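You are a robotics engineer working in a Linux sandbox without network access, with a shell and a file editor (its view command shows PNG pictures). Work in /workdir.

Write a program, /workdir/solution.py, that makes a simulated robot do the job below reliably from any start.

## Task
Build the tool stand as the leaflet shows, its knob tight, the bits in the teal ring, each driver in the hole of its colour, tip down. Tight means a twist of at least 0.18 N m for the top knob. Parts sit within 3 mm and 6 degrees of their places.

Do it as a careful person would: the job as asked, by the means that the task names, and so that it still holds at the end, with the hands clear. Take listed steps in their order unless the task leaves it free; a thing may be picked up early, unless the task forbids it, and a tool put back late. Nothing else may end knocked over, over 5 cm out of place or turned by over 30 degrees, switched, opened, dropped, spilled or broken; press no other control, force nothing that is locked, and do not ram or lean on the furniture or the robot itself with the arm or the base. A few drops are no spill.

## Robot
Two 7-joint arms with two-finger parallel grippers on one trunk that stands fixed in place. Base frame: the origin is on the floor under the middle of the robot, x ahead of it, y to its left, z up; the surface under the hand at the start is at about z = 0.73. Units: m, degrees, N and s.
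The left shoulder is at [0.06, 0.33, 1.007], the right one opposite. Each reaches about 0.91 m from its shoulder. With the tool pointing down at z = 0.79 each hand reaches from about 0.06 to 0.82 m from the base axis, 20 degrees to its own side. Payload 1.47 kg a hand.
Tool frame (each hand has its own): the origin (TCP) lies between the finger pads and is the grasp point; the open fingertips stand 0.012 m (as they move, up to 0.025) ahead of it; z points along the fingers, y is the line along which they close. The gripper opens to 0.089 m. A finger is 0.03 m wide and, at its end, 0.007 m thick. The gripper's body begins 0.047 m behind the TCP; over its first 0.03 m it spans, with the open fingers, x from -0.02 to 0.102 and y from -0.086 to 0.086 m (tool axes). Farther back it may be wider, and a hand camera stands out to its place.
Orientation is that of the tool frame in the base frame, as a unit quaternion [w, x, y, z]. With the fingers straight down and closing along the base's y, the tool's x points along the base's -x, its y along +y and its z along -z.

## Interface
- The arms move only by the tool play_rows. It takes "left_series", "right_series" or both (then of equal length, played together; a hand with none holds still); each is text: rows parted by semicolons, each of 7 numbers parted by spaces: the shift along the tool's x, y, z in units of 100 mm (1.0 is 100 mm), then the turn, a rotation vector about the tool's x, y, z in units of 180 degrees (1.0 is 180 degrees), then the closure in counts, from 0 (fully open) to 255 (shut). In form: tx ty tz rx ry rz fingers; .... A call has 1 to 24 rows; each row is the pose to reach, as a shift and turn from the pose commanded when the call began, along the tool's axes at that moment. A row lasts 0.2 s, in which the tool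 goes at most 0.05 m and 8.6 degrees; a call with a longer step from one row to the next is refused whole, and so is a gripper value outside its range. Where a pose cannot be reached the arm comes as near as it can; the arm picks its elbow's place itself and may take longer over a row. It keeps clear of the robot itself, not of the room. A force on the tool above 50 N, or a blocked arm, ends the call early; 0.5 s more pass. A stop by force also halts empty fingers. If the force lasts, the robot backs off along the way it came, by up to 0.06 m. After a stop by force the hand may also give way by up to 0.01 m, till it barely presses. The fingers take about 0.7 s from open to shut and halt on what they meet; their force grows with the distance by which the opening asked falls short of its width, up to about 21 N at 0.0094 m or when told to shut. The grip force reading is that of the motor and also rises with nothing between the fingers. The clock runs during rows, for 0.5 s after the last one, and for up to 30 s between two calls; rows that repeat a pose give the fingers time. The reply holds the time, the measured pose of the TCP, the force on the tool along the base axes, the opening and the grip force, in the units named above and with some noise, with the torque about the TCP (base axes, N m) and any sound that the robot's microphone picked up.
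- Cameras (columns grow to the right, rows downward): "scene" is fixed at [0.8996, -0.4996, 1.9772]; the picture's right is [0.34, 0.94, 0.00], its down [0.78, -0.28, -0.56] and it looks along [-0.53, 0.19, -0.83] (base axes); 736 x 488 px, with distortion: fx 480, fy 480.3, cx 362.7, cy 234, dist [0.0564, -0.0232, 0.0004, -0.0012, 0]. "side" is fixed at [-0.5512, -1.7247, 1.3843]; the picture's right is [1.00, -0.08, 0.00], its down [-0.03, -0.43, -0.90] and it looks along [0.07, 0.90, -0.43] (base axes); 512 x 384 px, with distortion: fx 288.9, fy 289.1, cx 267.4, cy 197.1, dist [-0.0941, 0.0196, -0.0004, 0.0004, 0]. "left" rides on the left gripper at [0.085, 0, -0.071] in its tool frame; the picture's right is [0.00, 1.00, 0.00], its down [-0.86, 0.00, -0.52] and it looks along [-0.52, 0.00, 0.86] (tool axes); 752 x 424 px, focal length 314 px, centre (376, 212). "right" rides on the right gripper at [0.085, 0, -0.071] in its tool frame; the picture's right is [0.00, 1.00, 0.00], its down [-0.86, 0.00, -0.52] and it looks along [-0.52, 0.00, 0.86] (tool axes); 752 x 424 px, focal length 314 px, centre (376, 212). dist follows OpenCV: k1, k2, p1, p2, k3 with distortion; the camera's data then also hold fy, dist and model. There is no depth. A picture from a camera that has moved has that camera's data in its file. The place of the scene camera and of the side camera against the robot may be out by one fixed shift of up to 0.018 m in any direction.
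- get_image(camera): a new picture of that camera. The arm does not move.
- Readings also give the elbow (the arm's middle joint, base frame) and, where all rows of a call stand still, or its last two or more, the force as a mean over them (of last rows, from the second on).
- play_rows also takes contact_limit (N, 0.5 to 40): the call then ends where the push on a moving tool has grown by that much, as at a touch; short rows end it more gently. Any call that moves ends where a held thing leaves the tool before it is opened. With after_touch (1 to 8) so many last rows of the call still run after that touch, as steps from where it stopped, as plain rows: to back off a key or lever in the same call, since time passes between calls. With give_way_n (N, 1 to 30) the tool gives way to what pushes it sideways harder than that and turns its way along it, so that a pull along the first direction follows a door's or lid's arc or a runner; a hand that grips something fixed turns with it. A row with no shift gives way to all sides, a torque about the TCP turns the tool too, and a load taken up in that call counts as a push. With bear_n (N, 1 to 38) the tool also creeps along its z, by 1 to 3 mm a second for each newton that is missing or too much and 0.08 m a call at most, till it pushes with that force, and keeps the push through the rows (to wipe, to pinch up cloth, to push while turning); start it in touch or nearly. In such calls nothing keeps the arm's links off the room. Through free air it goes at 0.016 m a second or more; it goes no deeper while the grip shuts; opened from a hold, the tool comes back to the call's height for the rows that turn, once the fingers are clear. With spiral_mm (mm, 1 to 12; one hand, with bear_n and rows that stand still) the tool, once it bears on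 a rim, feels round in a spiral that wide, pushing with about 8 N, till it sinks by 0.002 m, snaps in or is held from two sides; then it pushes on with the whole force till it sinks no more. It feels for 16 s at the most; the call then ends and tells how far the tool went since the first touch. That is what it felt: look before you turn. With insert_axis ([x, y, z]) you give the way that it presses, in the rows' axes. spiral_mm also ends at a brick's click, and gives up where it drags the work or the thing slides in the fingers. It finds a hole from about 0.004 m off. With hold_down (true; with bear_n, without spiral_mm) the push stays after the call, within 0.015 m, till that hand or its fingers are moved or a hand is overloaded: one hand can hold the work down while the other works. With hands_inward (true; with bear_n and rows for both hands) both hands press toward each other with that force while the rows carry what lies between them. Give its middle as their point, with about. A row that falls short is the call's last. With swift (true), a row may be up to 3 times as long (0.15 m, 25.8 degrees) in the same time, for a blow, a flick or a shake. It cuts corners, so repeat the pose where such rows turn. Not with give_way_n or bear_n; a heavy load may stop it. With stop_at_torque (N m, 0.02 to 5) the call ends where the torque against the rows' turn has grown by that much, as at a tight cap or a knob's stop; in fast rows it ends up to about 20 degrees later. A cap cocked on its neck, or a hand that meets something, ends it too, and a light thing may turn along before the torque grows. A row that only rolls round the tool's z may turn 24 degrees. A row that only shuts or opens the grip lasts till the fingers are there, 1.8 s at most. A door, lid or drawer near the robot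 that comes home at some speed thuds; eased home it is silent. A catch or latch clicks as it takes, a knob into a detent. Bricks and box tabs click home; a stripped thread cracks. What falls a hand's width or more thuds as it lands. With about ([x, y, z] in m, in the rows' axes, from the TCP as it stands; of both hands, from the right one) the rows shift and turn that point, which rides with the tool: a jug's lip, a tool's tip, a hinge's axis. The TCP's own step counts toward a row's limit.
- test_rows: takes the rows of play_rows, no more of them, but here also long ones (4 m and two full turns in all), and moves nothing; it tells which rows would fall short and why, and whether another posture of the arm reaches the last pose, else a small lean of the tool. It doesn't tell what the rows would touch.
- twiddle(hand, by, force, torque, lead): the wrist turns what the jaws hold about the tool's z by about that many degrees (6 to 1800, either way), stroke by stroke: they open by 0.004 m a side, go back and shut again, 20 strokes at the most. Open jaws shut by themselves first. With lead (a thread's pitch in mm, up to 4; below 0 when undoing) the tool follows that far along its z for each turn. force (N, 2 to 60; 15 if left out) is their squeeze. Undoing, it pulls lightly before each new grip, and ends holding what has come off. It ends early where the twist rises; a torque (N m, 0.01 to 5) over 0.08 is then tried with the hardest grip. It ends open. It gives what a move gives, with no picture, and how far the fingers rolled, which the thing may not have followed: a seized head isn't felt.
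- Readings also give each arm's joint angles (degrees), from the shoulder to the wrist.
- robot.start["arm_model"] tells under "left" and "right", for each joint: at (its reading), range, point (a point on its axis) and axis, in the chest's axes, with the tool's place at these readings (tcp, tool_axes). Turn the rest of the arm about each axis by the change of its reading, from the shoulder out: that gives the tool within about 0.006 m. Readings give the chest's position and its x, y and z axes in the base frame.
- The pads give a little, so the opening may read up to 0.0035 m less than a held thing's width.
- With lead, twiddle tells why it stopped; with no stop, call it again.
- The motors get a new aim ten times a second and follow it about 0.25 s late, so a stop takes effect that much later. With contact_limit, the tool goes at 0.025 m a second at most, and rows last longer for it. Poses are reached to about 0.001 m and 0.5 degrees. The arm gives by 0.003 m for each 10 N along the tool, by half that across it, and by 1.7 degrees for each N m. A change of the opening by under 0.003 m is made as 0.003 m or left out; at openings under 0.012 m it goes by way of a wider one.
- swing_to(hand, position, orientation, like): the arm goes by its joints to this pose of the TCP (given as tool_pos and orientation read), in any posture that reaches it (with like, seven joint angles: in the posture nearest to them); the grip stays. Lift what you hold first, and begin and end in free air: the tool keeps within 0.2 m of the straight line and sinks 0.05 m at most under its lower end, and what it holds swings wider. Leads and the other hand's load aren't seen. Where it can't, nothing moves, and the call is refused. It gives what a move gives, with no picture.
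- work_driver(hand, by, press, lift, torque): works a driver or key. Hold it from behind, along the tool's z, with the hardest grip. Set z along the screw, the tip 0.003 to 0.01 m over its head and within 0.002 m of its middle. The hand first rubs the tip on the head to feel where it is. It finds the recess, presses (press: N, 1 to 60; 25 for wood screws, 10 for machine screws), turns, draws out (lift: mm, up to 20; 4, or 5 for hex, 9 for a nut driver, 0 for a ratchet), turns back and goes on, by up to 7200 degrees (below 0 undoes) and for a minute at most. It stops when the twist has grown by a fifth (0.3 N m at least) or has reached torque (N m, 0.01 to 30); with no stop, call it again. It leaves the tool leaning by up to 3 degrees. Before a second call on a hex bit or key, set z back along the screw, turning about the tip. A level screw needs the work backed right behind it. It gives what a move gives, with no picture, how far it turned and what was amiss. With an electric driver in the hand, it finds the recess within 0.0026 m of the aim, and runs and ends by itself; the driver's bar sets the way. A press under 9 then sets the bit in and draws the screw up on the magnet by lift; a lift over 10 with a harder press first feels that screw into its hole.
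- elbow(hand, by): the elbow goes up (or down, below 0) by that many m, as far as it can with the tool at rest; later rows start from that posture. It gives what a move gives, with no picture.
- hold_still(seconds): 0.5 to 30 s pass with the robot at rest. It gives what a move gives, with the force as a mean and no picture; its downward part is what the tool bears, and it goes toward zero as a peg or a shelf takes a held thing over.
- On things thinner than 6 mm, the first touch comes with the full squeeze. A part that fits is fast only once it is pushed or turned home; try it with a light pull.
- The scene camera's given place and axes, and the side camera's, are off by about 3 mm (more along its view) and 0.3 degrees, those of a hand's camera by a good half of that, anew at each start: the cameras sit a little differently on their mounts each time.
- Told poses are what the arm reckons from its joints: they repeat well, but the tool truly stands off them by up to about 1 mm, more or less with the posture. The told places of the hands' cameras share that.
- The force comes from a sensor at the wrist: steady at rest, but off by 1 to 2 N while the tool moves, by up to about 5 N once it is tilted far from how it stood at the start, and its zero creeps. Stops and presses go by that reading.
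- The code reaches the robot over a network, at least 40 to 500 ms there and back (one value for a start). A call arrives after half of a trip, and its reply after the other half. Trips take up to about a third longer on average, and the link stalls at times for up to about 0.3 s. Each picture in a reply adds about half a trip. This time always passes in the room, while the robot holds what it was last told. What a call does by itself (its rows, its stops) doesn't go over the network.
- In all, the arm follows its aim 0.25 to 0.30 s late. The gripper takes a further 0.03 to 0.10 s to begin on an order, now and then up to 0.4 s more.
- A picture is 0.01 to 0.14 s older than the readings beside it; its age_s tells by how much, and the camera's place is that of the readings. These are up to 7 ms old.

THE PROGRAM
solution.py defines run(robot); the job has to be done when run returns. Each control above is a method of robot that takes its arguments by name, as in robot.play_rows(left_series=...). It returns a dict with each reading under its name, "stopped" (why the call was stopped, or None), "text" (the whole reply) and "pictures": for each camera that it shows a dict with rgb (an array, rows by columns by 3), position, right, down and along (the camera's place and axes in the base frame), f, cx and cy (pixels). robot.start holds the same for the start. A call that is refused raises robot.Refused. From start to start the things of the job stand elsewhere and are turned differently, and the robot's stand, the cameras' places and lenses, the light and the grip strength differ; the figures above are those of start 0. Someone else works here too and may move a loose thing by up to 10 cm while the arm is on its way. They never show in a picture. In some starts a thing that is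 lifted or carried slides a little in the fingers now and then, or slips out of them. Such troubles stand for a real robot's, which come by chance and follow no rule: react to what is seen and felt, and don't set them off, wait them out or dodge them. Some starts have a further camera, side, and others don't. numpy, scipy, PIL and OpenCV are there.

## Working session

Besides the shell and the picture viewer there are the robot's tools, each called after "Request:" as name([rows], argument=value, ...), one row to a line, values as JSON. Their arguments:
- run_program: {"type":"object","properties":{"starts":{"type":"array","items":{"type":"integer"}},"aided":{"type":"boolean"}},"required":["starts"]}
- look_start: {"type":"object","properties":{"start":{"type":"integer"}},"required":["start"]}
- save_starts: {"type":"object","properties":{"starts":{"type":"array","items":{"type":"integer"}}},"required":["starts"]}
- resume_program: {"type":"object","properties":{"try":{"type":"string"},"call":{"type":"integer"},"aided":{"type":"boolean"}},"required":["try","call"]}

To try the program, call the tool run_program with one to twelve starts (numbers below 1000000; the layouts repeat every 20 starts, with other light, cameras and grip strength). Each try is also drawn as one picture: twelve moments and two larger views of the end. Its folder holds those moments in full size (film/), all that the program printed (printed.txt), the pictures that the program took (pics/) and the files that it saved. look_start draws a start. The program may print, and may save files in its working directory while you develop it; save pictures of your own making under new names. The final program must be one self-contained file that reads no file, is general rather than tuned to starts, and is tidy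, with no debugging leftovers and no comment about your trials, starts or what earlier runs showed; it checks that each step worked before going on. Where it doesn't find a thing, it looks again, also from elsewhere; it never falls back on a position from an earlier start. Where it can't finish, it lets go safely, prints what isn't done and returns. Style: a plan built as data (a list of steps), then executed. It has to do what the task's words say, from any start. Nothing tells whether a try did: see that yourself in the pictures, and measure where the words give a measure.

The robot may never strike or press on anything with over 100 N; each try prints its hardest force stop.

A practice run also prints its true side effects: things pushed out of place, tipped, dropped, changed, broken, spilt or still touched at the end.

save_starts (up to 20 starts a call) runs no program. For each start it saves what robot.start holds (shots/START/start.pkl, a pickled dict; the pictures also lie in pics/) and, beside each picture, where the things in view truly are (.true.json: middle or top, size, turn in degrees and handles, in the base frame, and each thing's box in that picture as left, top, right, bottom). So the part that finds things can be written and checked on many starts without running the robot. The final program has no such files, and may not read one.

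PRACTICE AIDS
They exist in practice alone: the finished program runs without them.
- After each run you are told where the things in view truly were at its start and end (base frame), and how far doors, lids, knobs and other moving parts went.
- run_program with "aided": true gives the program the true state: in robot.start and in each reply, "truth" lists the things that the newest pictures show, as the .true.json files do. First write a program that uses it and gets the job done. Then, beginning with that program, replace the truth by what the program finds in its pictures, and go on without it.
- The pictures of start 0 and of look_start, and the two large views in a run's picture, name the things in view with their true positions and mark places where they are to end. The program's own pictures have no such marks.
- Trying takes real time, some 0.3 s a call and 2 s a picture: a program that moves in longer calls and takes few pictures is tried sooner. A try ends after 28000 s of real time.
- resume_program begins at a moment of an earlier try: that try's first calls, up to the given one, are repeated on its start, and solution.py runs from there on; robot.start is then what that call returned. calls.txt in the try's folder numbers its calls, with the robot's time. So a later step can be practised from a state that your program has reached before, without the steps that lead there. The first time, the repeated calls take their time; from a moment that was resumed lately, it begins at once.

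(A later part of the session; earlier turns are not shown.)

```bash
cd /workdir && cp -r src v/src_ctx6_a && wc -l src/*.py && cat src/a_geometry.py src/b_parts.py
```

```text
   230 src/a_geometry.py
   265 src/b_parts.py
   274 src/c_vision.py
   200 src/d_rods.py
   152 src/e_arm.py
   582 src/f_bench.py
   389 src/g_skills.py
   189 src/h_plan.py
  2281 total
import itertools
from dataclasses import dataclass, field
from functools import cached_property, lru_cache, partial

import cv2
import numpy as np
from scipy.optimize import linear_sum_assignment
from scipy.spatial.transform import Rotation

MM = 0.001
X, Y, Z = np.eye(3)
TABLE = 0.73


# ---------------------------------------------------------------- frames

def shift(x=0.0, y=0.0, z=0.0):
    frame = np.eye(4)
    frame[:3, 3] = x, y, z
    return frame


def turn(axis, degrees):
    frame = np.eye(4)
    frame[:3, :3] = cv2.Rodrigues(np.asarray(axis, float) * np.radians(degrees))[0]
    return frame


def inverse(frame):
    return cv2.invert(frame)[1]


def carry(frame, points):
    return np.asarray(points, float) @ frame[:3, :3].T + frame[:3, 3]


def nudged(frame, step):
    """The frame after a shift and a rotation vector (radians), both along its own axes."""
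    change = shift(*step[:3])
    change[:3, :3] = cv2.Rodrigues(step[3:])[0]
    return frame @ change


def step_between(a, b):
    """The nudge that takes frame a to frame b."""
    change = inverse(a) @ b
    return np.concatenate([change[:3, 3], cv2.Rodrigues(change[:3, :3])[0][:, 0]])


def yaw_of(frame):
    return np.degrees(np.arctan2(frame[1, 0] - frame[0, 1], frame[0, 0] + frame[1, 1]))


def lean_of(frame):
    return np.degrees(np.arccos(np.clip(frame[2, 2], -1, 1)))


def wrapped(degrees, period=360):
    return (degrees + period / 2) % period - period / 2


def raised(pose, by):
    return shift(z=by) @ pose


def distance_between(a, b):
    return np.linalg.norm((a - b)[:3, 3])


def polar(radius, degrees):
    return radius * np.stack([np.cos(np.radians(degrees)), np.sin(np.radians(degrees))], -1)


def grid(middle, xs, ys, spacing):
    """Places on the table, within these ranges round a middle."""
    x, y = np.meshgrid(np.arange(*xs, spacing) + middle[0], np.arange(*ys, spacing) + middle[1])
    return np.c_[x.ravel(), y.ravel(), np.full(x.size, TABLE)]


def unit(vectors):
    return vectors / (np.linalg.norm(vectors, axis=-1, keepdims=True) + 1e-12)


# ---------------------------------------------------------------- shapes

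class Shape:
    """Convex solids, and the edges that a camera sees of them. Lengths are given in mm.

    An edge's sign is +1 where it is known to be darker on the inside, else 0.
    """

    def __init__(self):
        self.solids, self.corners, self.rods, self.marks = [], [], [], []
        self.edges, self.spots = np.zeros((0, 8)), np.zeros((0, 3))
        self.turning = False

    def _add(self, points, tangents, sign):
        rows = np.c_[points * MM, unit(tangents), np.tile([sign, self.turning], (len(points), 1))]
        self.edges = np.r_[self.edges, rows]
        return self

    def begin_turning(self):
        """The edges added from here on tell how a round thing is turned."""
        self.turning = True
        return self

    def patch(self, radius, z, at=(0, 0)):
        """Spots that have the thing's own colour."""
        self.spots = np.r_[self.spots, np.c_[polar(radius, np.arange(0, 360, 30)) + at, np.full(12, z)] * MM]
        return self

    def line(self, a, b, sign=0, spacing=2.5):
        a, b = np.array(a, float), np.array(b, float)
        count = int(np.clip(np.linalg.norm(b - a) / spacing, 3, 30))
        points = a + np.outer((np.arange(count) + 1) / (count + 1), b - a)
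        return self._add(points, np.tile(b - a, (count, 1)), sign)

    def loop(self, outline, z, sign=0, spacing=2.5):
        for a, b in zip(outline, np.roll(outline, -1, 0)):
            self.line((*a, z), (*b, z), sign, spacing)
        return self

    def circle(self, radius, z, at=(0, 0), sign=0):
        count = min(12 + 12 * int(radius / 6.8), 72)
        angles = np.arange(count) * 360 / count
        return self._add(np.c_[polar(radius, angles) + at, np.full(count, z)],
                         np.c_[polar(1, angles + 90), np.zeros(count)], sign)

    def mark(self, radius, z, at):
        """A round hole, screw or ring of paint in an otherwise plain face."""
        self.marks.append(np.array([*at, z, radius]) * MM)
        return self

    def block(self, outline, bottom, top):
        """A solid prism without edges; its outline runs anticlockwise."""
        outline = np.array(outline, float)
        sides = unit(np.roll(outline, -1, 0) - outline)
        normals = np.c_[sides[:, 1], -sides[:, 0], np.zeros(len(sides))]
        offsets = np.r_[np.sum(normals[:, :2] * outline, 1), top, -bottom] * MM
        self.solids.append((np.r_[normals, [Z, -Z]], offsets))
        self.corners.append(np.array([(*corner, z) for corner in outline for z in (bottom, top)]) * MM)
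        return self

    def prism(self, outline, bottom, top):
        for corner in outline:
            self.line((*corner, bottom), (*corner, top))
        return self.block(outline, bottom, top).loop(outline, bottom).loop(outline, top)

    def rod(self, radius, bottom, top, at=(0, 0)):
        """A solid cylinder with its two side contours."""
        self.rods.append(np.array([*at, radius, bottom, top]) * MM)
        return self.block(polar(radius, np.arange(0, 360, 18)) + at, bottom, top)

    def cylinder(self, radius, bottom, top, at=(0, 0)):
        return self.rod(radius, bottom, top, at).circle(radius, bottom, at).circle(radius, top, at)

    @cached_property
    def points(self):
        """Points in and on the solids, for checking that there is room for the shape."""
        points = []
        for corners in self.corners:
            bottom, top, middle = corners[0::2], corners[1::2], corners.mean(0) * (1, 1, 0)
            for share in np.linspace(0, 1, 2 + int((top - bottom)[0, 2] / 0.008)):
                layer = bottom + share * (top - bottom)
                points += [middle + (layer - middle) * (scale, scale, 1) for scale in (1, 0.7, 0.35)]
        return np.concatenate(points)

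    def seen_from(self, eye):
        """All edge points for an eye at this place, as rows of point, tangent, sign and turning mark."""
        rows = [self.edges]
        for x, y, radius, bottom, top in self.rods:
            distance = np.hypot(eye[0] - x, eye[1] - y)
            if distance < 1.5 * radius:
                continue
            toward = np.degrees(np.arctan2(eye[1] - y, eye[0] - x))
            count = int(np.clip((top - bottom) / (1.5 * MM), 1, 30))
            heights = bottom + (top - bottom) * (np.arange(count) + 0.5) / count
            for side in (-1, 1):
                spot = polar(radius, toward + side * np.degrees(np.arccos(radius / distance))) + (x, y)
                rows.append(np.c_[np.tile(spot, (count, 1)), heights, np.tile([0, 0, 1, 0, 0], (count, 1))])
        return np.concatenate(rows)

    @cached_property
    def spheres(self):
        """A middle and a radius round each solid."""
        return np.reshape([(*corners.mean(0), np.linalg.norm(corners - corners.mean(0), axis=1).max())
                           for corners in self.corners], (-1, 4))

    def hides(self, eye, points, skin=0.35 * MM):
        hidden, middles = np.zeros(len(points), bool), self.spheres[:, :3] - eye
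        near = np.sum(middles ** 2, 1) - (unit(points - eye) @ middles.T) ** 2 < self.spheres[:, 3] ** 2
        for k in np.flatnonzero(near.any(0)):
            (normals, offsets), some = self.solids[k], np.flatnonzero(near[:, k] & ~hidden)
            height = normals @ points[some].T - offsets[:, None] + skin
            rate = normals @ (eye - points[some]).T
            crossing = -height / np.where(rate == 0, 1e-12, rate)
            enters = np.where(rate < 0, crossing, 0).max(0)
            hidden[some] = np.maximum(enters, 0) < np.minimum(np.where(rate >= 0, crossing, 1).min(0), 1)
        return hidden


def rectangle(x0, x1, y0, y1):
    return [(x0, y0), (x1, y0), (x1, y1), (x0, y1)]


@dataclass(eq=False)
class Body:
    shape: Shape
    pose: np.ndarray = None

    def hides(self, eye, points):
        local = inverse(self.pose)
        return self.shape.hides(carry(local, eye), carry(local, points))


class Group:
    """Bodies that keep their places in a common frame; it can be fitted like one shape."""

    def __init__(self, bodies, frame):
        self.members = [Body(body.shape, inverse(frame) @ body.pose) for body in bodies]

    def seen_from(self, eye):
        rows = []
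        for member in self.members:
            edges = member.shape.seen_from(carry(inverse(member.pose), eye))
            rows.append(np.c_[carry(member.pose, edges[:, :3]), edges[:, 3:6] @ member.pose[:3, :3].T, edges[:, 6:]])
        return np.concatenate(rows)

    def hides(self, eye, points):
        return np.any([member.hides(eye, points) for member in self.members], 0)


# ---------------------------------------------------------------- the hand

DOWN = turn(Y, 180)
CAMERA_MOUNT = shift(0.0851, 0, -0.0705) @ turn(Y, -31.14) @ turn(Z, 90)
PIXEL_ORIGIN = -0.5
FULL_OPENING = 0.0888


def tool_at(place, heading=0.0, tilt=0.0):
    return shift(*place) @ turn(Z, heading) @ turn(Y, tilt) @ DOWN


def heading_of(tool):
    """How far a tool is turned about the vertical; at 0 its camera is on the robot's side."""
    return np.degrees(np.arctan2(-tool[0, 1], tool[1, 1]))


def slant_of(tool):
    """How far a tool is from pointing straight down."""
    return 180 - lean_of(tool)


def fingertip(opening):
    """How far the fingertips stand ahead of the TCP; they swing on links 55 mm long."""
    return np.sqrt(0.055 ** 2 - (opening / 2 - 0.010) ** 2) - 0.03


def finger_boxes(opening):
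    """Pads, ribs and links as x0, x1, y0, y1, z0, z1 in mm along the tool's axes."""
    gap, tip = opening / 2 / MM, fingertip(opening) / MM
    boxes = [(-15.5, 15.5, gap, gap + 7, tip - 40, tip), (-8, 8, gap, gap + 14, tip - 40, tip - 10.5),
             (-19, 19, gap + 2, gap + 22, tip - 62, tip - 36.5), (-12, 12, gap + 2, 0.71 * gap + 55, tip - 92, tip - 53.5)]
    return boxes + [(x0, x1, -y1, -y0, z0, z1) for x0, x1, y0, y1, z0, z1 in boxes]


def finger_shape(opening):
    """The fingers as they block the view, a little oversize."""
    shape = Shape()
    for x0, x1, y0, y1, z0, z1 in finger_boxes(opening):
        shape.block(rectangle(x0 - 2, x1 + 2, y0 - 1, y1 + 1), z0, z1)
    return shape


def open_finger_outline():
    shape = Shape()
    for side in (-1, 1):
        inner, outer = side * 44.4, side * 51.05
        shape.line((-14.7, inner, -17), (-14.7, inner, 10), spacing=1.5)
        shape.line((-14, inner, 11.15), (14, inner, 11.15), spacing=1.5)
        shape.line((15.9, outer, 1), (15.9, outer, 11), spacing=1)
        shape.line((15.9, side * 46.4, 9.7), (15.9, outer, 9.7), spacing=1)
    return shape


def hand_boxes(opening):
    """The fingers, the gripper's body, the box on its side, the wrist, the camera and its bracket."""
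    return finger_boxes(opening) + [(-24, 28, -53, 53, -80, -46), (-56, -30, -17, 17, -117, -78), (-37, 38, -50, 50, -200, -80),
                                    (73, 103, -15, 15, -97, -60), (103, 111, -15, 15, -88, -68), (36, 85, -7, 7, -125, -85)]


@lru_cache
def hand_points(opening):
    """Points all over the hand, in the tool's frame."""
    points = []
    for box in hand_boxes(opening):
        spacing = 5 if box[5] > 0 else 8 if box[5] > -40 else 11
        axes = [np.linspace(a, b, 1 + int(np.ceil((b - a) / spacing))) for a, b in zip(box[::2], box[1::2])]
        lattice = np.stack(np.meshgrid(*axes), -1).reshape(-1, 3)
        points.append(lattice[np.any((lattice == box[::2]) | (lattice == box[1::2]), 1)])
    return np.concatenate(points) * MM


def distance_from_hand(opening, points):
    """How near these points of the tool's frame come to the hand."""
    boxes = np.array(hand_boxes(opening))[:, None] * MM
    outside = np.maximum(np.maximum(boxes[..., ::2] - points, points - boxes[..., 1::2]), 0)
    return np.linalg.norm(outside, axis=-1).min()


# ---------------------------------------------------------------- the kit (mm)

KEYWAY = [(-6.05, -10.1), (6.05, -6.0), (6.05, 6.0), (-6.05, 10.1)]
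POST = [(-5.85, -9.8), (5.85, -5.9), (5.85, 5.9), (-5.85, 9.8)]
BASE_TOP, STUD_TOP = 17.5, 127.5
DRIVER_HOLES = polar(53, np.arange(0, 360, 45))
BIT_HOLES = polar(31, np.arange(0, 360, 60))
RACK_BITS = [(0, 25 * (k - 2.5)) for k in range(6)]
RACK_DRIVERS = [(x, 36 * (k - 1.5)) for x in (79, 115) for k in range(4)]
RACK_FLOOR, BIT_SEAT, DRIVER_SEAT = 4, 4, -53.6
KNOB_THREAD, KNOB_PITCH, KNOB_TORQUE = 5.9, 1.0, 0.26
LEAFLET_SLOPE = 60


def base_shape():
    shape = Shape().rod(58, 0, 14).circle(58, 0).circle(58, 14.3).circle(55, BASE_TOP).rod(55, 14, BASE_TOP)
    shape.prism(POST, BASE_TOP, 106.7).rod(3.7, 116, STUD_TOP).circle(3.1, STUD_TOP)
    return shape.block(0.75 * np.array(POST), 106.7, 116).patch(35, BASE_TOP)


def rack_shape():
    shape = Shape().prism(rectangle(61, 133, -72, 72), RACK_FLOOR, 52).prism(rectangle(-13, 13, -72, 72), 0, 11.8)
    shape.block(rectangle(-13, 133, -72, 72), 0, RACK_FLOOR)
    for y in (-72, 72):
        shape.line((13, y, RACK_FLOOR), (61, y, RACK_FLOOR))
    for place in RACK_BITS:
        shape.circle(3.3, 11.8, place).mark(3.3, 11.8, place)
    for place in RACK_DRIVERS:
        shape.mark(6, 52, place)
    for y in (-54, 54):
        shape.mark(3, RACK_FLOOR, (37, y))
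    return shape.patch(18, RACK_FLOOR, (37, 0))


def leaflet_shape():
    """The lowest row of the leaflet's pictures; x runs up the sheet."""
    shape = Shape().loop(rectangle(10, 98, -200, 0), 0, spacing=8).loop(rectangle(10, 98, 0, 200), 0, spacing=8)
    for radius in (7.5, 20.5, 34):
        shape.circle(radius, 0, (50, -101))
    return shape.patch(12, 0, (50, -101))


def disc_shape(radius, thickness, height):
    shape = Shape().rod(radius, 0, thickness - 0.5).circle(radius, 0).circle(radius, thickness)
    return shape.cylinder(15.5, thickness, height).patch(0.65 * radius, thickness)


def well_disc_shape():
    shape = disc_shape(63.8, 8.8, 27.8).begin_turning().loop(KEYWAY, 27.8, sign=1, spacing=1.5)
    for place in DRIVER_HOLES:
        shape.circle(3.0, 8.4, place, sign=1).mark(3.2, 8.8, place)
    return shape


def colour_disc_shape():
    shape = disc_shape(63.5, 6, 21.8).begin_turning().loop(KEYWAY, 21.8, sign=1, spacing=1.5)
    for place in DRIVER_HOLES:
        shape.circle(9.8, 6, place).circle(6.4, 6, place).mark(9.8, 6, place)
    return shape


def bit_ring_shape():
    shape = disc_shape(38.7, 10, 21.8).begin_turning().loop(KEYWAY, 21.8, sign=1, spacing=1.5)
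    for place in BIT_HOLES:
        shape.circle(2.35, 9.6, place, sign=1).mark(2.8, 10, place)
    return shape


def spacer_shape():
    return Shape().cylinder(15.9, 0, 29.8).circle(11.4, 29.8, sign=1).patch(13.7, 29.8)


def knob_shape():
    return Shape().cylinder(15, 0, 2.6).rod(8, 2.6, 9.6).cylinder(12.8, 9.6, 21.6).patch(7, 21.6).patch(11, 12)


def bit_shape():
    return Shape().cylinder(2.15, 0, 18).rod(1.4, 18, 25).rod(1.0, 25, 28)


def driver_shape():
    shape = Shape().rod(1.35, 3, 25).rod(2.6, 26.5, 29).rod(3.6, 30.5, 33).rod(4.4, 37, 111).cylinder(5.9, 111, 122)
    return shape.patch(4.4, 85)


@dataclass(frozen=True)
class Grip:
    """A way to hold a part where it is this wide: the point of its axis at this height lies between the pads, this far
    off their middle and this deep behind their tips; the tool is tilted against the axis and rolled by so many degrees."""
    width: float
    height: float
    tilt: float = 0
    offset: float = 0
    depth: float = 0
    cost: float = 0
    roll: float = 0

    def grasp(self, about):
        """The tool's pose in the part's frame, when it is turned so far about the part's axis."""
        on_axis = tool_at((0, 0, self.height * MM), about, self.tilt) @ turn(Z, self.roll)
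        return on_axis @ shift(-self.offset * MM, 0, self.depth * MM - fingertip(self.width * MM))

    @property
    def gape(self):
        """The opening with which the fingers come to the part."""
        return min((self.width + (8 if self.width < 15 else 18)) * MM, FULL_OPENING)

    @property
    def release(self):
        return min((self.width + 8) * MM, FULL_OPENING)

    def hand(self, opening):
        """Points all over the hand, both shut on the part and at this opening."""
        return np.r_[hand_points(self.width * MM), hand_points(opening)]


def from_above(width, reach, tilts=(0, -15), offsets=(0,)):
    """Grips in which the fingers come down over a part's top, their lowest corner to this height."""
    return [Grip(width, reach + (15.5 + np.sign(tilt) * offset) * abs(np.sin(np.radians(tilt))), tilt, offset,
                 cost=abs(tilt) / 10 + (offset / 9) ** 2) for tilt in tilts for offset in offsets]


def from_aside(width, heights, depths, leans):
    """Grips across a lying rod, square on with the pads' tips or aslant with their lower corner."""
    return [Grip(width, height, side * (90 + lean), -side * np.sign(lean) * (15.5 - depth), depth, abs(lean) / 10 + 4 / depth)
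            for height in heights for depth in depths for lean in leans for side in (-1, 1)]


def aslant(width, height, tilts):
    """Grips in which a stout part can be turned over by a right angle between two touches of the table."""
    return [Grip(width, height, side * tilt, offset, 4, 1) for tilt in tilts for side in (-1, 1) for offset in (-4, 0, 4)]


def by_the_ends(length):
    """Grips with a pad on either end of a short rod."""
    return [Grip(length, length / 2, 90, offset, depth, 6 / depth, 90)
            for offset, depth in ((0, 1.5), (13, 1.5), (-13, 1.5), (14.2, 1.1), (-14.2, 1.1))]


@dataclass(frozen=True, eq=False)
class Kind:
    """A kind of part. Its frame has the origin in the middle of its foot and z along its axis.

    It can be put in place with any of its grips; its odd grips only pick it up. leans are the angles at which it
    stays on a table. A rod is found by the stout stretch of its axis, and by its shoulders.
    """
    shape: Shape
    colour: tuple
    height: float
    radius: float
    grips: list = ()
    odd_grips: list = ()
    leans: tuple = (0, 180)
    keyed: bool = False
    stout: tuple = None
    shoulders: tuple = None

    @property
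    def is_rod(self):
        return self.stout is not None


ANY_WAY = (0, 90, -90, 180)
BASE = Kind(base_shape(), (0.1, 0.12, -0.85), STUD_TOP, 58)
RACK = Kind(rack_shape(), (0.09, 0.15, -0.7), 52, 100)
LEAFLET = Kind(leaflet_shape(), (-0.65, 0.26, -0.3), 0, 200)
WELL_DISC = Kind(well_disc_shape(), (0.09, 0.13, -0.8), 28, 64, from_above(32, 11, [-27]), from_above(32, 11), keyed=True)
COLOUR_DISC = Kind(colour_disc_shape(), (0.1, 0.11, 0.14), 22, 64, from_above(32, 8.5), keyed=True)
BIT_RING = Kind(bit_ring_shape(), (-0.65, 0.26, 0.0), 22, 39, from_above(32, 12),
                [Grip(77.5, 8, 180), Grip(77.5, 4, 160, 0, 2), Grip(77.5, 4, -160, 0, 2)], keyed=True)
SPACER = Kind(spacer_shape(), (0.1, 0.06, 0.4), 30, 16, from_above(32, 16), aslant(32, 22, (30, 40, 50, 60)), ANY_WAY)
KNOB = Kind(knob_shape(), (0.4, -1.0, -0.1), 22, 15, from_above(26, 6.5, [0]),
            aslant(26, 18, (30, 38, 52, 60)) + aslant(30, 3, (120, 130, 140, 150)), ANY_WAY)
BIT = Kind(bit_shape(), None, 28, 2.3, from_above(4.5, 11, [0], (-5, 5, -9, 9, -13, 13)),
           from_aside(4.5, (-8, 9, 26), (1.5, 3), [0]) + from_aside(4.5, (4, 14), (1.1, 2.5), (-45, -25, 25, 45))
           + from_above(4.5, 3, (0, -20, 20), (-13, 13)) + by_the_ends(28), (90, -90, 0), stout=(0, 25), shoulders=(0, 18, 28))
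DRIVER = Kind(driver_shape(), None, 122, 5.2, from_above(11.5, 101.5, (0, -15, 15, -30)),
              from_aside(9, (54, 66, 78, 92), (3.5, 7), [0]) + from_aside(9, (46, 60, 74, 88), (2.5, 6), (-40, -20, 20, 40))
              + from_aside(11.5, [120], (3.5, 7), [0]) + from_aside(11.5, [116], (2.5, 6), (-40, -20, 20, 40))
              + from_above(11.5, 101.5, (30, -45, 45)), (90, -90), stout=(30, 111), shoulders=(36, 111, 122))

PALETTE = {"red": (1.3, 0.1, -1.3), "orange": (0.75, -0.8, -0.5), "yellow": (0.25, -1.3, -0.1),
           "green": (-0.85, -0.55, -0.2), "blue": (-0.42, 0.77, -0.8), "purple": (0.68, 0.9, -1.2),
           "white": (0.08, 0.07, 0.1), "black": (0.1, 0.05, -1.2)}
```

```bash
cd /workdir && cat src/c_vision.py
```

```text
# ---------------------------------------------------------------- pictures

class View:
    """A hand's camera at a pose of the tool, with the fingers that block its view."""

    def __init__(self, tool, shot, mount, opening):
        self.tool, self.camera, self.opening = tool, tool @ mount, opening
        self.eye = self.camera[:3, 3]
        self.focal, self.centre = shot["f"], np.array([shot["cx"], shot["cy"]]) + PIXEL_ORIGIN
        self.size = np.array(np.shape(shot["rgb"])[1::-1])
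        self.blockers = [Body(finger_shape(opening), tool)]

    def project(self, points):
        right, down, ahead = self.camera[:3, :3].T @ (np.reshape(points, (-1, 3)).T - self.eye[:, None])
        scale = self.focal / np.maximum(ahead, 1e-3)
        return np.stack([right * scale + self.centre[0], down * scale + self.centre[1]], -1).reshape(*points.shape[:-1], 2)

    def inside(self, pixels, border=3):
        within = (pixels > border) & (pixels < self.size - 1 - border)
        return within[..., 0] & within[..., 1]

    def cells(self, points):
        """The rows and columns of the pixels that are nearest to these points."""
        pixels = self.project(points)
        return tuple(np.clip(pixels[..., k] + 0.5, 0, self.size[k] - 1).astype(int) for k in (1, 0))

    def shows(self, points, others=()):
        clear = self.inside(self.project(points))
        for body in [*self.blockers, *others]:
            if clear.any():
                clear[clear] = ~body.hides(self.eye, points[clear])
        return clear

    @cached_property
    def rays(self):
        pixels = np.dstack(np.indices(self.size[::-1])[::-1])
        return np.insert((pixels - self.centre) / self.focal, 2, 1, -1) @ self.camera[:3, :3].T

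    def depth_of(self, bodies):
        """How far ahead each pixel meets one of these bodies, or else the table."""
        depth = (TABLE - self.eye[2]) / np.minimum(self.rays[..., 2], -0.02)
        for body in bodies:
            local = inverse(body.pose)
            for (normals, offsets), corners in zip(body.shape.solids, body.shape.corners):
                pixels = np.clip(self.project(carry(body.pose, corners)), 0, self.size).astype(int)
                box = tuple(slice(low, high + 1) for low, high in zip(pixels.min(0)[::-1], pixels.max(0)[::-1]))
                rate = self.rays[box] @ (normals @ local[:3, :3]).T
                crossing = (offsets - normals @ carry(local, self.eye)) / np.where(rate == 0, 1e-12, rate)
                enters = np.where(rate < 0, crossing, 0).max(-1)
                hit = (0 < enters) & (enters < np.where(rate >= 0, crossing, np.inf).min(-1)) & (enters < depth[box])
                depth[box][hit] = enters[hit]
        return depth


class Picture(View):
    def __init__(self, shot, mount, opening):
        told = shift(*shot["position"])
        told[:3, :3] = Rotation.from_matrix(np.c_[shot["right"], shot["down"], shot["along"]]).as_matrix()
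        super().__init__(told @ inverse(CAMERA_MOUNT), shot, mount, opening)
        self.rgb = cv2.GaussianBlur(np.asarray(shot["rgb"], np.float32), (0, 0), 0.7)
        self.grain = max(0.4, float(np.median(np.linalg.norm(np.gradient(self.rgb[::4], axis=1), axis=-1))))
        self.white = np.log(np.median(self.rgb, (0, 1)) + 4)

    def balance(self, middle):
        """Takes the work mat round this place as the reference for all colours."""
        spots = grid(middle, (-0.2, 0.1), (-0.27, 0.27), 0.01)
        spots = spots[self.shows(spots)]
        if len(spots) > 50:
            self.white = np.median(np.log(self.sample(self.rgb, self.project(spots)) + 4), 0)
        return self

    def relative(self, rgb):
        """Red and blue against green, and brightness, all as logarithms and relative to the mat."""
        red, green, blue = np.moveaxis(np.log(rgb + 4) - self.white, -1, 0)
        return np.stack([red - green, blue - green, green], -1)

    def colours(self, points):
        return self.relative(self.sample(self.rgb, self.project(points)))

    @cached_property
    def evidence(self):
        """For each of eight directions, how surely an edge across it runs by each pixel."""
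        smooth = cv2.GaussianBlur(self.rgb, (0, 0), 0.7)
        down, right = np.gradient(smooth, axis=(0, 1))
        layers = []
        for cos, sin in polar(1, np.arange(8) * 22.5).astype(np.float32):
            step = np.linalg.norm(cos * right + sin * down, axis=-1) - np.linalg.norm(cos * down - sin * right, axis=-1)
            step = np.maximum(step - 0.5 * self.grain, 0)
            layers.append(cv2.dilate(step / (step + 2 + self.grain), np.ones((3, 3))))
        hidden = np.ones(self.rgb.shape[:2], np.uint8)
        hidden[1:-1, 1:-1] = 0
        for box in finger_boxes(self.opening):
            corners = carry(self.tool, np.array(list(itertools.product(box[:2], box[2:4], box[4:]))) * MM)
            cv2.fillConvexPoly(hidden, cv2.convexHull(self.project(corners).astype(np.int32)), 1)
        return np.where(cv2.dilate(hidden, np.ones((5, 5))) > 0, np.float32(0.15), layers)

    def rate(self, shape, pose, shifts, turning=True):
        """How well the shape's edges are met at this pose, after each of some small shifts."""
        eye = carry(inverse(pose), self.eye)
        edges = shape.seen_from(eye)
        edges = edges[(edges[:, 7] <= turning) & ~shape.hides(eye, edges[:, :3])]
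        edges = edges[::1 + len(edges) // 160]
        across = self.trace(edges, pose)[1]
        layer = np.round(np.arctan2(across[:, 1], across[:, 0]) / (np.pi / 8)).astype(int) % 8
        row, column = self.cells(carry(pose, edges[:, :3]) + shifts[:, None])
        return self.evidence[layer, row, column].mean(1)

    def sample(self, image, pixels):
        table = pixels.astype(np.float32).reshape(-1, pixels.shape[-2], 2)
        values = cv2.remap(image, table, None, cv2.INTER_LINEAR, borderMode=cv2.BORDER_REPLICATE)
        return values.reshape(*pixels.shape[:-1], -1)

    def edges_of(self, shape, pose, others=()):
        """The shape's edge points that this picture would show."""
        eye = carry(inverse(pose), self.eye)
        edges = shape.seen_from(eye)
        edges = edges[~shape.hides(eye, edges[:, :3])]
        return edges[self.shows(carry(pose, edges[:, :3]), others)]

    def trace(self, edges, pose):
        """Where edge points fall in the picture, and the directions across them."""
        pixels = self.project(carry(pose, edges[:, :3]))
        along = unit(self.project(carry(pose, edges[:, :3] + 0.2 * MM * edges[:, 3:6])) - pixels)
        return pixels, np.stack([-along[:, 1], along[:, 0]], -1)

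    def nearest_steps(self, pixels, across, signs, reach):
        """How far across each edge point the likeliest step in tone lies, and how much to trust it."""
        offsets = np.arange(-np.ceil(2.5 * reach) - 1, np.ceil(2.5 * reach) + 1.1, 0.5)
        line = pixels[:, None] + offsets[:, None] * across[:, None]
        along = np.stack([across[:, 1], -across[:, 0]], -1)[:, None]
        profile = sum(self.sample(self.rgb, line + k * along) for k in (-1, 0, 1)) / 3
        slope = profile[:, 2:] - profile[:, :-2]
        strength = np.linalg.norm(slope, axis=-1) * (signs[:, None] * slope.sum(-1) >= 0)
        before, at, after = strength[:, :-2], strength[:, 1:-1], strength[:, 2:]
        peaks = (at >= before) & (at > after) & (at > 2 * self.grain)
        places = offsets[2:-2] + 0.25 * (before - after) / np.minimum(before - 2 * at + after, -1e-6) * peaks
        merit = peaks * np.sqrt(at) * np.exp(-0.5 * (places / reach) ** 2)
        best = np.arange(len(pixels)), merit.argmax(1)
        return places[best], (merit[best] > 0) * np.clip(at[best] / (8 * self.grain), 0, 1)


@dataclass
class Fit:
    pose: np.ndarray
    support: float = 0.0
    points: int = 0


def fit(shape, guess, pictures, doubt, others=(), reaches=(4, 2.5, 1.5, 1, 1), turning=True):
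    """Moves a shape until its edges lie on those of the pictures.

    doubt holds how far the guess may be off along (mm) and about (degrees) the shape's own axes.
    """
    prior = np.diag(1 / np.r_[np.array(doubt[:3]) * MM, np.radians(doubt[3:])] ** 2)
    pose, support, count = guess, 0.0, 0
    for reach in reaches:
        rates, misses, trust = [], [], []
        for picture in pictures:
            edges = picture.edges_of(shape, pose, others)
            edges = edges[edges[:, 7] <= turning]
            if len(edges) == 0:
                continue
            pixels, across = picture.trace(edges, pose)
            miss, weight = picture.nearest_steps(pixels, across, edges[:, 6], reach)
            moved = [picture.project(carry(nudged(pose, step), edges[:, :3])) for step in 1e-5 * np.eye(6)]
            rates.append(np.sum((np.array(moved) - pixels) * across, -1).T / 1e-5)
            misses.append(miss)
            trust.append(weight)
        if not rates:
            return Fit(pose)
        rates, misses, trust = map(np.concatenate, (rates, misses, trust))
        step, drift = np.zeros(6), step_between(guess, pose)
        for _ in range(4):
            weights = trust / (1 + ((misses - rates @ step) / (0.7 * reach)) ** 2) ** 2
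            step = np.linalg.solve(rates.T * weights @ rates + prior, rates.T * weights @ misses - prior @ drift)
        pose = nudged(pose, step)
        support, count = np.mean((np.abs(misses - rates @ step) < 0.9) * np.minimum(2 * trust, 1)), len(misses)
    return Fit(pose, float(support), count)


def fit_about(frame, bodies, pictures, doubt, others=()):
    """Fits bodies as one, with the doubt along this frame's axes, and from farther off if they are not met at once.

    The result's pose is the change that takes them to where they are seen.
    """
    group = Group(bodies, frame)
    best = fit(group, frame, pictures, doubt, others)
    if best.support < 0.7:
        for axis, sign in itertools.product(np.flatnonzero(np.array(doubt) > 1), (-2, 2)):
            step = np.eye(6)[axis] * sign * doubt[axis] * (MM if axis < 3 else np.pi / 180)
            found = fit(group, nudged(frame, step), pictures, doubt, others)
            if found.support > best.support + 0.08:
                best = found
    log("  fit", [getattr(b, "name", "") for b in bodies][:1], (step_between(frame, best.pose) * SC).round(1), round(best.support, 2), best.points)
    return Fit(best.pose @ inverse(frame), best.support, best.points)


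def measure_mount(shots):
    """The camera's true place on the hand, from where the open fingers show in these pictures."""
    outline, found = open_finger_outline(), []
    for shot in shots:
        picture = Picture(shot, CAMERA_MOUNT, FULL_OPENING)
        picture.blockers = []
        starts = [picture.tool @ shift(0, side, 0) @ shift(*ahead * CAMERA_MOUNT[:3, 2])
                  for side in (-1.5 * MM, 1.5 * MM) for ahead in (-4 * MM, 0, 4 * MM)]
        best = max((fit(outline, start, [picture], (5, 5, 5, 0.01, 0.01, 0.01), reaches=(6, 4, 2, 1, 1))
                    for start in starts), key=lambda result: result.support)
        if best.support > 0.8:
            found.append(step_between(best.pose, picture.tool))
    return nudged(np.eye(4), np.median(found, 0)) @ CAMERA_MOUNT if found else CAMERA_MOUNT


def colour_match(colours, wanted):
    """1 for the wanted colour, toward 0 for others; glare and shade are allowed for."""
    wanted = np.array(wanted)
    leeway = np.r_[0.15 + 0.7 * np.abs(wanted[:2]), 0.6 + 0.4 * np.abs(wanted[:2]).max()]
    return np.exp(-0.5 * np.sum(((colours - wanted) / leeway) ** 2, -1))


def tint(kind, spots, picture):
    """How well the twelve best of these spots have a kind's colour; a polished face may glare."""
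    return np.median(np.sort(colour_match(picture.colours(spots), kind.colour))[..., -12:], -1)


def settle(kind, rests, places, ground):
    """For each place, in which of these rests a thing lies lowest on the ground, and where it then is."""
    heights, pending = np.full((len(rests), len(places)), np.inf), np.arange(len(places))
    for rest, found in zip(rests, heights):
        points = carry(rest, kind.shape.points)
        points = points[np.argsort(points[:, 2])][::1 + len(points) // 130]
        found[pending] = (ground(places[pending, None] + points) - points[:, 2]).max(1)
        if rest is rests[0]:
            pending = np.flatnonzero(found + points[0, 2] > TABLE + MM)
    return heights.argmin(0), np.c_[places[:, :2], heights.min(0)]


def search(kind, rests, choices, places, picture):
    """The merits and poses of the likeliest things that lie at these places, each in the rest chosen for it."""
    spots, match, found = np.array([carry(rest, kind.shape.spots) for rest in rests]), np.zeros(len(places)), []
    seen = np.flatnonzero(picture.inside(picture.project(places + spots[choices, 0])))
    for some in np.array_split(seen, 1 + len(seen) // 8000) if len(seen) else []:
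        match[some] = tint(kind, spots[choices[some]] + places[some, None], picture)
    likely = np.flatnonzero(match > 0.15)
    tiles = np.floor(places[likely, :2] / 0.06) @ (1, 100) + 10000 * choices[likely]
    for tile in np.unique(tiles):
        members = likely[tiles == tile]
        middle, rest = places[members].mean(0), rests[choices[members[0]]]
        merit = picture.rate(kind.shape, shift(*middle) @ rest, places[members] - middle, turning=False)
        merit *= 0.5 + 0.5 * match[members]
        found.append((merit.max(), shift(*places[members[merit.argmax()]]) @ rest))
    return sorted(found, key=lambda entry: -entry[0])


def best_turn(shape, pose, pictures, others):
    """The turn about its own axis at which the marks of a keyed thing are met best."""
    turns, marks = [turn(Z, degrees) for degrees in np.arange(0, 360, 2.5)], shape.edges[shape.edges[:, 7] > 0]
    edges = np.concatenate([np.c_[carry(way, marks[:, :3]), carry(way, marks[:, 3:6]), marks[:, 6:]] for way in turns])
    met, seen = np.zeros((2, len(edges)))
    for picture in pictures:
        shown = np.flatnonzero(picture.shows(carry(pose, edges[:, :3]), others))
        for some in np.array_split(shown, 1 + len(shown) // 8000) if len(shown) else []:
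            miss, weight = picture.nearest_steps(*picture.trace(edges[some], pose), edges[some, 6], 1.5)
            met[some] += weight * np.exp(-0.5 * (miss / 1.5) ** 2)
        seen[shown] += 1
    met, seen = np.reshape([met, seen], (2, len(turns), -1)).sum(2)
    return pose @ turns[np.argmax(met / (seen + 1))]


def name_colours(colours):
    """Gives each of eight colours its own name from the palette."""
    distances = np.linalg.norm((np.array(colours)[:, None] - list(PALETTE.values())) * (1, 1, 0.4), axis=-1)
    return [list(PALETTE)[k] for k in linear_sum_assignment(distances ** 2)[1]]
```

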